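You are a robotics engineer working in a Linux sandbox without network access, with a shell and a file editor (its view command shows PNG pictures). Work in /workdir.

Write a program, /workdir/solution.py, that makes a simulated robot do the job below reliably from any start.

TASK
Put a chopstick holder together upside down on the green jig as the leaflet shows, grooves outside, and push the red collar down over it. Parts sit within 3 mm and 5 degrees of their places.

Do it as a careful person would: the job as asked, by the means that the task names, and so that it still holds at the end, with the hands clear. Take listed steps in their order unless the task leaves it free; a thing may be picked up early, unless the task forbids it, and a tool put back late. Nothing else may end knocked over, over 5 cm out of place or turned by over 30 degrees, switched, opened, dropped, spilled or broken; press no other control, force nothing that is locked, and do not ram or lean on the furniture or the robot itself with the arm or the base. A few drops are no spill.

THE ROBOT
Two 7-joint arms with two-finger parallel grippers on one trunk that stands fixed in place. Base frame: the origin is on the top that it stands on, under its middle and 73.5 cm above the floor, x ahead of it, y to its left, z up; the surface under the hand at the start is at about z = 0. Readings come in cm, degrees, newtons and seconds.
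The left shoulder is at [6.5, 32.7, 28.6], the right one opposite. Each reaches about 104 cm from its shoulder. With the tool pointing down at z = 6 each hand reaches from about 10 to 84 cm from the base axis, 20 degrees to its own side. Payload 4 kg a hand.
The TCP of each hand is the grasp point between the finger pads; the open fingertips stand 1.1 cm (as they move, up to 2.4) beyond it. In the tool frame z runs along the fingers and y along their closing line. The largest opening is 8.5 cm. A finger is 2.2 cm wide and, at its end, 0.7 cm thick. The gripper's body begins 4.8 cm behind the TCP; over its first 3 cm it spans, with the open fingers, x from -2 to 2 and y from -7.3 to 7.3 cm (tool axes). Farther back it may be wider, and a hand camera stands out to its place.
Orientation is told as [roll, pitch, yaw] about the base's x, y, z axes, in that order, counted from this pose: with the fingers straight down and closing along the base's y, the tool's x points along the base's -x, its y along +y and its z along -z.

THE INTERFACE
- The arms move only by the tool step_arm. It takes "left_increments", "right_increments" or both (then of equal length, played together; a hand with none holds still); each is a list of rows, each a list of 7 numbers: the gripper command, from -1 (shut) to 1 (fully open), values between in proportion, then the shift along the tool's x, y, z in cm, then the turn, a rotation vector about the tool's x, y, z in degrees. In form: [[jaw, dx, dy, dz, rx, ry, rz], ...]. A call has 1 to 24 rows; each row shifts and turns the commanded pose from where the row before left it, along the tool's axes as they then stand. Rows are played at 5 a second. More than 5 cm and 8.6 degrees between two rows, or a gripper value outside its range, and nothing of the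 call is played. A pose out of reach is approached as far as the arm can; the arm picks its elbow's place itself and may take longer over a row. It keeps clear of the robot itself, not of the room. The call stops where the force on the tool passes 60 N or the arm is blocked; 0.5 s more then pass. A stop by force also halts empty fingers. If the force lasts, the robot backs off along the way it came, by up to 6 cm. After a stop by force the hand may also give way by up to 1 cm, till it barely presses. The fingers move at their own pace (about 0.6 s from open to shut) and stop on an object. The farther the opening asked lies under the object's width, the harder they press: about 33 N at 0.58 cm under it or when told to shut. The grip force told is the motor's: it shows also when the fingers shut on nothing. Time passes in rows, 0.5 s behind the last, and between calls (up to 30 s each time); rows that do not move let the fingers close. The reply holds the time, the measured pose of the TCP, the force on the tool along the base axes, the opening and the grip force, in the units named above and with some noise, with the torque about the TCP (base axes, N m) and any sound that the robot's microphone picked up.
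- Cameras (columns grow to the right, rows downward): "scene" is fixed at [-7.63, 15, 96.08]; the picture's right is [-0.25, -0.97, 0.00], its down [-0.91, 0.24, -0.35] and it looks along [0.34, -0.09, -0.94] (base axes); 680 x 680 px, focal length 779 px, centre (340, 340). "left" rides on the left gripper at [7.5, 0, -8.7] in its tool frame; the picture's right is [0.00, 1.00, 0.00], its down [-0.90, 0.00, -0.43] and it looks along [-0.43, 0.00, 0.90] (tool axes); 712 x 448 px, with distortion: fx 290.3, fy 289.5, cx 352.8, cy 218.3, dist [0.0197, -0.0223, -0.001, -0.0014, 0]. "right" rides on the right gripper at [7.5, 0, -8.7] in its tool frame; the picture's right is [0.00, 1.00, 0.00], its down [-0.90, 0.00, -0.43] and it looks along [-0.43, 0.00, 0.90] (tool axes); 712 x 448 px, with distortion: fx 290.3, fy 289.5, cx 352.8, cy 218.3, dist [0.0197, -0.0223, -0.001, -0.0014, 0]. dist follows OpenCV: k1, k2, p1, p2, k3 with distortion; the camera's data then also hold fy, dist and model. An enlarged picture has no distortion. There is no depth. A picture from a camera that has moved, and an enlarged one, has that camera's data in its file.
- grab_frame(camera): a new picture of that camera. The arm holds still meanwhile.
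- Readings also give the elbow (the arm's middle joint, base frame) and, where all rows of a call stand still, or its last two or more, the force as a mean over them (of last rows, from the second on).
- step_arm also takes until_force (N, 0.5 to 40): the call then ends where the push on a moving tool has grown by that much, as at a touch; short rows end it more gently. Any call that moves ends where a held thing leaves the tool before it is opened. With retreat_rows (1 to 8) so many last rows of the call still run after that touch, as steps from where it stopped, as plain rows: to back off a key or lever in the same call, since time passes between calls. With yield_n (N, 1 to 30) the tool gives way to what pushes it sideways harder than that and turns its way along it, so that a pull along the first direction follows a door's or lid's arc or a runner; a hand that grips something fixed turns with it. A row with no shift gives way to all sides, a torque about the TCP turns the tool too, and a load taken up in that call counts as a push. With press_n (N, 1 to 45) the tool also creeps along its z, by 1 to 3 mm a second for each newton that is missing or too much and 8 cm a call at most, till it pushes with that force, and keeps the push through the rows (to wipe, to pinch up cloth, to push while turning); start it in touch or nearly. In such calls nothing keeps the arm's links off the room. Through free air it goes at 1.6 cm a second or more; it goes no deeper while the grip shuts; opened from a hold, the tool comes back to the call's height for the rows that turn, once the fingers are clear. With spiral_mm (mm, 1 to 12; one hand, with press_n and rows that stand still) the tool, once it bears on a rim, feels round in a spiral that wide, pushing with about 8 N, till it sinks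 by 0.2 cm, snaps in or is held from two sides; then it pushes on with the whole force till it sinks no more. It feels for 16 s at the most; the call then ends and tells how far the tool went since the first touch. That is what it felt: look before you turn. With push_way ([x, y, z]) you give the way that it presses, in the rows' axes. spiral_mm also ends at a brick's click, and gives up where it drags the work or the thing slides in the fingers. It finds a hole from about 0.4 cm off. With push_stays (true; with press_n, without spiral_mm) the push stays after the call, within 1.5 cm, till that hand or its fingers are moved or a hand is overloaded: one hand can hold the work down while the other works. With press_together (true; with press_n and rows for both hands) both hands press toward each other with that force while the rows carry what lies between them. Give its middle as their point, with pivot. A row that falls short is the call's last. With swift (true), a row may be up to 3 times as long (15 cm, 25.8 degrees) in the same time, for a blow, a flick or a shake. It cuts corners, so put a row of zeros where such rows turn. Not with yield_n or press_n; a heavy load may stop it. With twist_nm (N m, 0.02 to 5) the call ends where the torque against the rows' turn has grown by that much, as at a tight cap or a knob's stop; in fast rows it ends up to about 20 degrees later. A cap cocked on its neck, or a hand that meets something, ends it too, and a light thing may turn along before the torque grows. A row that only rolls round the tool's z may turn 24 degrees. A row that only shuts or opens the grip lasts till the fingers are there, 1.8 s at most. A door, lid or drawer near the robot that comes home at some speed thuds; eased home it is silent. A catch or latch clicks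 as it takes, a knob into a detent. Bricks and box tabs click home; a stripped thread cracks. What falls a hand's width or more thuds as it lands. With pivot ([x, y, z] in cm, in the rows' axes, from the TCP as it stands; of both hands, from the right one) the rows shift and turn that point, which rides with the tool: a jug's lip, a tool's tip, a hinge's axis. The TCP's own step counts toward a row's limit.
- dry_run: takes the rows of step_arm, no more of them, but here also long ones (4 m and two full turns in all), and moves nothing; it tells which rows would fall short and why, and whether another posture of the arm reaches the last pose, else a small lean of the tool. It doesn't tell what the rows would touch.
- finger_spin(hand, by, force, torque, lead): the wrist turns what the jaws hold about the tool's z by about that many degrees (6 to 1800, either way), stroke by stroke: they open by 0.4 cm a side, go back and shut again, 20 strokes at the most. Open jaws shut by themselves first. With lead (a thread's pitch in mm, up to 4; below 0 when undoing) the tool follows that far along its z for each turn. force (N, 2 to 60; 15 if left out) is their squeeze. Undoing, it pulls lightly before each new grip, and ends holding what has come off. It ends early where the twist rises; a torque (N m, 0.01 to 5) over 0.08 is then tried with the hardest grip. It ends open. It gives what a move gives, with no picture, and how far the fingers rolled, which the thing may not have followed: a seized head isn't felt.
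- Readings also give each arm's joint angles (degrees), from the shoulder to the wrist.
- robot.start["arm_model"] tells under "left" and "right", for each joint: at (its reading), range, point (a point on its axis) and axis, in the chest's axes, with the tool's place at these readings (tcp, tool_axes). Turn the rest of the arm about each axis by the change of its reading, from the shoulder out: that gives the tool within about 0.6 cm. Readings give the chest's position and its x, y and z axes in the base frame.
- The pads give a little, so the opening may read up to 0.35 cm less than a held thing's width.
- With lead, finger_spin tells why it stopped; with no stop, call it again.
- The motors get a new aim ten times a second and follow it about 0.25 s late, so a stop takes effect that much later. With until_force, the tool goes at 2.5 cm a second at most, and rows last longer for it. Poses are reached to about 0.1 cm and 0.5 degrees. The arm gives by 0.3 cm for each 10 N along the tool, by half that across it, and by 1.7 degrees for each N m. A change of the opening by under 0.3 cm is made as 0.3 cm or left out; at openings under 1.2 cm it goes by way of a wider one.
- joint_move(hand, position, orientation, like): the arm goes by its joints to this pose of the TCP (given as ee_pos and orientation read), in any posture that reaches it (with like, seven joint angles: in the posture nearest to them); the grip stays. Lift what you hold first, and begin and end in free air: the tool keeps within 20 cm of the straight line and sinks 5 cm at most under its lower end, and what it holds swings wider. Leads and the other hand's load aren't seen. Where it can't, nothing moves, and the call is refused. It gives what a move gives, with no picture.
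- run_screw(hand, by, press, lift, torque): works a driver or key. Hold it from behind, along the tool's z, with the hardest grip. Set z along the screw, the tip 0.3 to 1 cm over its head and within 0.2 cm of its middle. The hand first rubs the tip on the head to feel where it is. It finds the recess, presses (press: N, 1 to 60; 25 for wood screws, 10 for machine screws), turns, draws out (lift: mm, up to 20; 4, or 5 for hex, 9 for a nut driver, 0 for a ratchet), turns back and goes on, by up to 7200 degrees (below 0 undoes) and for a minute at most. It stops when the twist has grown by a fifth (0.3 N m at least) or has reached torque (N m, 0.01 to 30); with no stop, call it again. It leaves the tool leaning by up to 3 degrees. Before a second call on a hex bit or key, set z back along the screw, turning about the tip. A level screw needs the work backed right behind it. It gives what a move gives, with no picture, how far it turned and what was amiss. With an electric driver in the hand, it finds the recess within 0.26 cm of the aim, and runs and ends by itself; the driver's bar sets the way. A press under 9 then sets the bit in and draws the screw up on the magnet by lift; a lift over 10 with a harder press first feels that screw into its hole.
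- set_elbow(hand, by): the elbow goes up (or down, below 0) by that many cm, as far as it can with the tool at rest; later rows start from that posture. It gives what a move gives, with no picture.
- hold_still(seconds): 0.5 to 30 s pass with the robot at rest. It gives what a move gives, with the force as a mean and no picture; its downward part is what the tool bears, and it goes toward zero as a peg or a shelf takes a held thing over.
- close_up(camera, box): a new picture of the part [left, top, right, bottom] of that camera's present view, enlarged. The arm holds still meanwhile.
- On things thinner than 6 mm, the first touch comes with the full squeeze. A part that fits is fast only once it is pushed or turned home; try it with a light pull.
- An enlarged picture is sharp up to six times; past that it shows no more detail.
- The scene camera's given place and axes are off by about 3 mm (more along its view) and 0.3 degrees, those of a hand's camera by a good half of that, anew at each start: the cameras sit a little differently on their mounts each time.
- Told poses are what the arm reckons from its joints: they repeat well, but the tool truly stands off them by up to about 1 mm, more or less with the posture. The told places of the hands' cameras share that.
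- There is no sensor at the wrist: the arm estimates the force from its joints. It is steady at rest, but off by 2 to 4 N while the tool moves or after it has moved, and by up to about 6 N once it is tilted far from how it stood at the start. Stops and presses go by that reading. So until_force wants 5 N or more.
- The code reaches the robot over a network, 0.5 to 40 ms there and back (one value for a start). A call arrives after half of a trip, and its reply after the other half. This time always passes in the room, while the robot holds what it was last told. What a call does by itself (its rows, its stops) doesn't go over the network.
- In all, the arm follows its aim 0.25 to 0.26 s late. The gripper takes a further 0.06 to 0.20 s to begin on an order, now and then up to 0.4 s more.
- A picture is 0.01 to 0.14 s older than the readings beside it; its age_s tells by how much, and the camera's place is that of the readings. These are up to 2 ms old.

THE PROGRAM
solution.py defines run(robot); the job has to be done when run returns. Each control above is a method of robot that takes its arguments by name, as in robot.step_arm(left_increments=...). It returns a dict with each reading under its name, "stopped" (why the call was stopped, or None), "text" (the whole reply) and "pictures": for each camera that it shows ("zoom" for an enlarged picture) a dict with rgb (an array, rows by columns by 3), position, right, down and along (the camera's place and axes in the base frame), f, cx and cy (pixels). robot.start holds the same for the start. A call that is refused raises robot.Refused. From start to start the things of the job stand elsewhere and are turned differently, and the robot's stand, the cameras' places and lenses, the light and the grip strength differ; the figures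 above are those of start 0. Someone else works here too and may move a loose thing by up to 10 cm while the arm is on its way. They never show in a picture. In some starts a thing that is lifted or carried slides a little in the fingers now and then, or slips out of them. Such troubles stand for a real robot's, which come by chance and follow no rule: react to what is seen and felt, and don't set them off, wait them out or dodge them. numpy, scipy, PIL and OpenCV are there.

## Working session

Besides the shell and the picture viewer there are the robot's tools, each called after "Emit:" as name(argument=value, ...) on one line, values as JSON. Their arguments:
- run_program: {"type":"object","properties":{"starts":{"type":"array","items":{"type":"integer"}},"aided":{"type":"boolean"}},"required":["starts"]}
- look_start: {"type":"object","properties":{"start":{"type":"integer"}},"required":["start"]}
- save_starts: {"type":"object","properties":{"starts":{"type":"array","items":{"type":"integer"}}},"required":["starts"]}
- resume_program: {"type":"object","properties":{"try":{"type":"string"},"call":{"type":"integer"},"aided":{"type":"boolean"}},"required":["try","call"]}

Start 0 reads:
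time: 0.0
left_ee_pos: [35.88, 28.64, 34.15]
left_orientation: [0.1, 0.1, 0.0]
left_force: [0.0, 0.0, 0.0]
left_moment: [0.0, 0.0, 0.0]
left_finger_gap: 8.53
left_gripper_force: 0.1
left_joint angles: [120.9, -40.7, 63.1, 102.5, 35.9, 97.2, 120.5]
left_elbow: [20.6, 55.71, 60.89]
right_ee_pos: [36.7, -8.33, 34.37]
right_orientation: [0.0, 0.0, 0.0]
right_force: [0.0, 0.0, 0.0]
right_moment: [0.0, 0.0, 0.0]
right_finger_gap: 8.53
right_gripper_force: 0.1
right_joint angles: [26.7, 12.1, -15.1, 86.5, 3.2, 81.8, 138.0]
right_elbow: [14.0, -29.6, 69.79]
chest position: [-0.0, 0.0, 28.59]
chest axes: [[1.0, -0.0002, 0.0], [0.0002, 1.0, 0.0], [0.0, 0.0, 1.0]]
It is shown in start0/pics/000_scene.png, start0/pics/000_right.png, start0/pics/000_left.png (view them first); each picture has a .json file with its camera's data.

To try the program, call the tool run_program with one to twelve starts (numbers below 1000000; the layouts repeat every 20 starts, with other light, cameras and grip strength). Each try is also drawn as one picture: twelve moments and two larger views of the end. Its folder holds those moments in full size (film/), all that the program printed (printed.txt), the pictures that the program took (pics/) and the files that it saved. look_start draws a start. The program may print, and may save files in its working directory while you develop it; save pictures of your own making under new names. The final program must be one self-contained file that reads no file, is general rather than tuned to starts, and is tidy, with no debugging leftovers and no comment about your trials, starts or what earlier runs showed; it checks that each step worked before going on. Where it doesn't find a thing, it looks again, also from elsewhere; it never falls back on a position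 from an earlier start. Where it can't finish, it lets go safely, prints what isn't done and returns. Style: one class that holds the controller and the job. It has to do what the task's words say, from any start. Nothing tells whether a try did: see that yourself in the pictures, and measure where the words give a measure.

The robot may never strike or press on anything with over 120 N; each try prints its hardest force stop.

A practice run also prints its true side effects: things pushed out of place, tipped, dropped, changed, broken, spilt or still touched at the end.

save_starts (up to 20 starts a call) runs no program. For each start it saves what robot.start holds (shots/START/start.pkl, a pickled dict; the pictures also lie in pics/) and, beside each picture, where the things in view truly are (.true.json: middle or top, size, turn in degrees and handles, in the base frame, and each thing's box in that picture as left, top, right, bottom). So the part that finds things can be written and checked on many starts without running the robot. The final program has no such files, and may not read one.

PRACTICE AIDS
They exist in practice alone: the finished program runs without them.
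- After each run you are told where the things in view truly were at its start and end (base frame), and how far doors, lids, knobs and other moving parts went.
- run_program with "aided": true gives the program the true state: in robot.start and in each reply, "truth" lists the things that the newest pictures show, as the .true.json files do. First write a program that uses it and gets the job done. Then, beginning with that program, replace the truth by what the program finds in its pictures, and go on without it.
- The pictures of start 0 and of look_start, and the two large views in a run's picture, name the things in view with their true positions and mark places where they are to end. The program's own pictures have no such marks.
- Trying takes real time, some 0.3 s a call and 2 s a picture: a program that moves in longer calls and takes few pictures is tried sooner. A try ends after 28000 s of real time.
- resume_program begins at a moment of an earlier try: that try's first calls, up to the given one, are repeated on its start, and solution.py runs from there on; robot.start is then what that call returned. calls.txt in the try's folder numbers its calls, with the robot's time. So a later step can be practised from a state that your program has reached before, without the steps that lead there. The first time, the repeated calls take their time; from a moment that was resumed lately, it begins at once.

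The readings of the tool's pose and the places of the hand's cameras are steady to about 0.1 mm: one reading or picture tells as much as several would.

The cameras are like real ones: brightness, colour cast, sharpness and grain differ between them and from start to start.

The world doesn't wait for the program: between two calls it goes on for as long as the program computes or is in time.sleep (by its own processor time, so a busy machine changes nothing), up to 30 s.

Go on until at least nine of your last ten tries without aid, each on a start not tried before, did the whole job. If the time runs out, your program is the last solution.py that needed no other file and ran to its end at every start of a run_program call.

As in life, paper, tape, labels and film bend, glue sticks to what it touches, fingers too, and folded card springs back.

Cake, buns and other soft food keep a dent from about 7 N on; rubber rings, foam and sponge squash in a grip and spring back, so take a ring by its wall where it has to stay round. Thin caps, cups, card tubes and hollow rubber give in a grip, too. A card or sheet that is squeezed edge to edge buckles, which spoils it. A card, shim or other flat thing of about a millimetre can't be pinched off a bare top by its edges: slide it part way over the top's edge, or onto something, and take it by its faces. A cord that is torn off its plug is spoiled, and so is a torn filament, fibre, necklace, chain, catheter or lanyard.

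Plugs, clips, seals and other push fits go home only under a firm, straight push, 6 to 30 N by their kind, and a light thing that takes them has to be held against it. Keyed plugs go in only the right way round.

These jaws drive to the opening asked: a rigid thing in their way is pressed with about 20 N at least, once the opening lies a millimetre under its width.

```bash
cd /workdir; ls -laR . | head -50; for f in start0/pics/*.json; do echo $f; cat $f; echo; done; nproc; free -g; python3 -V; pip list 2>/dev/null
```

```text
.:
total 16
drwxr-xr-x  4 agent agent 4096 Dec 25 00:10 .
drwxr-xr-x 22 root  root  4096 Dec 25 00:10 ..
drwxr-xr-x  2 agent agent 4096 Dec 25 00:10 pics
drwxr-xr-x  3 agent agent 4096 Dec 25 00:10 start0

./pics:
total 8
drwxr-xr-x 2 agent agent 4096 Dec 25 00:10 .
drwxr-xr-x 4 agent agent 4096 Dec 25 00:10 ..

./start0:
total 12
drwxr-xr-x 3 agent agent 4096 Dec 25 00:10 .
drwxr-xr-x 4 agent agent 4096 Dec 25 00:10 ..
drwxr-xr-x 2 agent agent 4096 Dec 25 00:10 pics

./start0/pics:
total 1524
drwxr-xr-x 2 agent agent   4096 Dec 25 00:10 .
drwxr-xr-x 3 agent agent   4096 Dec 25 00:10 ..
-rw-r--r-- 1 agent agent    269 Jan  1  1970 000_left.json
-rw-r--r-- 1 agent agent 401659 Jan  1  1970 000_left.png
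-rw-r--r-- 1 agent agent    271 Jan  1  1970 000_right.json
-rw-r--r-- 1 agent agent 452325 Jan  1  1970 000_right.png
-rw-r--r-- 1 agent agent    193 Jan  1  1970 000_scene.json
-rw-r--r-- 1 agent agent 676226 Jan  1  1970 000_scene.png
start0/pics/000_left.json
{"position": [28.4, 28.72, 42.96], "right": [0.0009, 1.0, 0.0016], "down": [0.9026, -0.0016, 0.4305], "along": [0.4305, 0.0011, -0.9026], "f": 290.3, "cx": 352.8, "cy": 218.3, "fy": 289.5, "dist": [0.0197, -0.0223, -0.001, -0.0014, 0], "model": "radial", "age_s": 0.03}
start0/pics/000_right.json
{"position": [29.12, -8.3, 43.09], "right": [0.0002, 1.0, -0.0006], "down": [0.9021, 0.0002, 0.4317], "along": [0.4317, -0.0006, -0.9021], "f": 290.3, "cx": 352.8, "cy": 218.3, "fy": 289.5, "dist": [0.0197, -0.0223, -0.001, -0.0014, 0], "model": "radial", "age_s": 0.049}
start0/pics/000_scene.json
{"position": [-7.63, 15.0, 96.08], "right": [-0.2511, -0.968, 0.0], "down": [-0.9071, 0.2353, -0.349], "along": [0.3379, -0.0876, -0.9371], "f": 778.8, "cx": 340.0, "cy": 340.0, "age_s": 0.031}
2
               total        used        free      shared  buff/cache   available
Mem:               3           0           3           0           0           3
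Swap:              0           0           0
Python 3.13.15
```

View /workdir/start0/pics/000_scene.png

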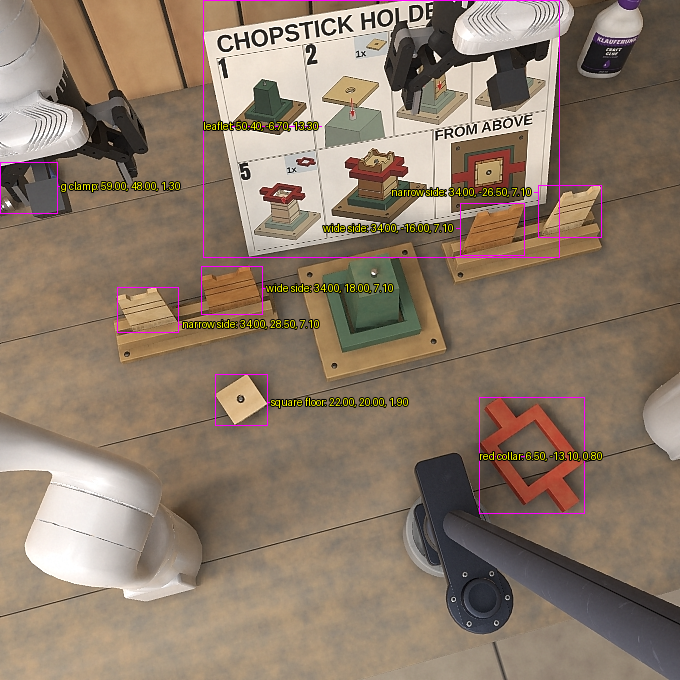

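View /workdir/start0/pics/000_right.png

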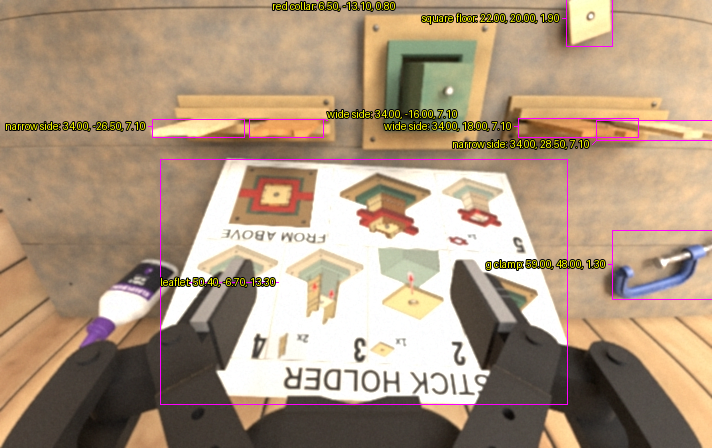

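View /workdir/start0/pics/000_left.png

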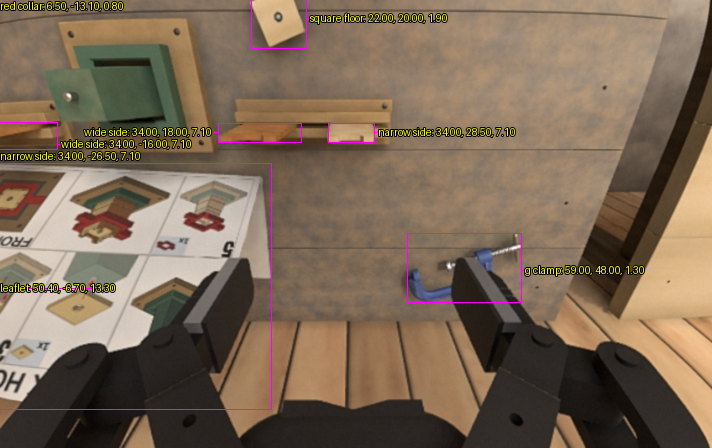

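Emit:
save_starts(starts=[0,1,2,3,4,5,6,7,8,9,10,11,12,13,14,15,16,17,18,19])

```text
shots/0: start.pkl, pics/000_scene.true.json, pics/000_right.true.json, pics/000_left.true.json
shots/1: start.pkl, pics/000_scene.true.json, pics/000_right.true.json, pics/000_left.true.json
shots/2: start.pkl, pics/000_scene.true.json, pics/000_right.true.json, pics/000_left.true.json
shots/3: start.pkl, pics/000_scene.true.json, pics/000_right.true.json, pics/000_left.true.json
shots/4: start.pkl, pics/000_scene.true.json, pics/000_right.true.json, pics/000_left.true.json
shots/5: start.pkl, pics/000_scene.true.json, pics/000_right.true.json, pics/000_left.true.json
shots/6: start.pkl, pics/000_scene.true.json, pics/000_right.true.json, pics/000_left.true.json
shots/7: start.pkl, pics/000_scene.true.json, pics/000_right.true.json, pics/000_left.true.json
shots/8: start.pkl, pics/000_scene.true.json, pics/000_right.true.json, pics/000_left.true.json
shots/9: start.pkl, pics/000_scene.true.json, pics/000_right.true.json, pics/000_left.true.json
shots/10: start.pkl, pics/000_scene.true.json, pics/000_right.true.json, pics/000_left.true.json
shots/11: start.pkl, pics/000_scene.true.json, pics/000_right.true.json, pics/000_left.true.json
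shots/12: start.pkl, pics/000_scene.true.json, pics/000_right.true.json, pics/000_left.true.json
shots/13: start.pkl, pics/000_scene.true.json, pics/000_right.true.json, pics/000_left.true.json
shots/14: start.pkl, pics/000_scene.true.json, pics/000_right.true.json, pics/000_left.true.json
shots/15: start.pkl, pics/000_scene.true.json, pics/000_right.true.json, pics/000_left.true.json
shots/16: start.pkl, pics/000_scene.true.json, pics/000_right.true.json, pics/000_left.true.json
shots/17: start.pkl, pics/000_scene.true.json, pics/000_right.true.json, pics/000_left.true.json
shots/18: start.pkl, pics/000_scene.true.json, pics/000_right.true.json, pics/000_left.true.json
shots/19: start.pkl, pics/000_scene.true.json, pics/000_right.true.json, pics/000_left.true.json
```

```bash
cd /workdir; python3 -c "
import numpy, scipy, cv2, PIL; print(numpy.__version__, scipy.__version__, cv2.__version__, PIL.__version__)
import matplotlib"; ls; ls shots | head -30; ls -la shots/0 shots/0/*
```

```text
2.3.5 1.16.1 4.12.0 12.3.0
pics
shots
start0
0
1
10
11
12
13
14
15
16
17
18
19
2
3
4
5
6
7
8
9
-rw-r--r-- 1 agent agent 3305874 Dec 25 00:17 shots/0/start.pkl

shots/0:
total 3244
drwxr-xr-x  3 agent agent    4096 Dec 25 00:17 .
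drwxr-xr-x 22 agent agent    4096 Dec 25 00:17 ..
drwxr-xr-x  2 agent agent    4096 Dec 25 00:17 pics
-rw-r--r--  1 agent agent 3305874 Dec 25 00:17 start.pkl

shots/0/pics:
total 1564
drwxr-xr-x 2 agent agent   4096 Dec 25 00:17 .
drwxr-xr-x 3 agent agent   4096 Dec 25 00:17 ..
-rw-r--r-- 1 agent agent    269 Jan  1  1970 000_left.json
-rw-r--r-- 1 agent agent 406934 Jan  1  1970 000_left.png
-rw-r--r-- 1 agent agent   1332 Jan  1  1970 000_left.true.json
-rw-r--r-- 1 agent agent    271 Jan  1  1970 000_right.json
-rw-r--r-- 1 agent agent 465933 Jan  1  1970 000_right.png
-rw-r--r-- 1 agent agent   1335 Jan  1  1970 000_right.true.json
-rw-r--r-- 1 agent agent    193 Jan  1  1970 000_scene.json
-rw-r--r-- 1 agent agent 689083 Jan  1  1970 000_scene.png
-rw-r--r-- 1 agent agent   1330 Jan  1  1970 000_scene.true.jsonTraceback (most recent call last):
  File "<string>", line 3, in <module>
    import matplotlib
ModuleNotFoundError: No module named 'matplotlib'
```

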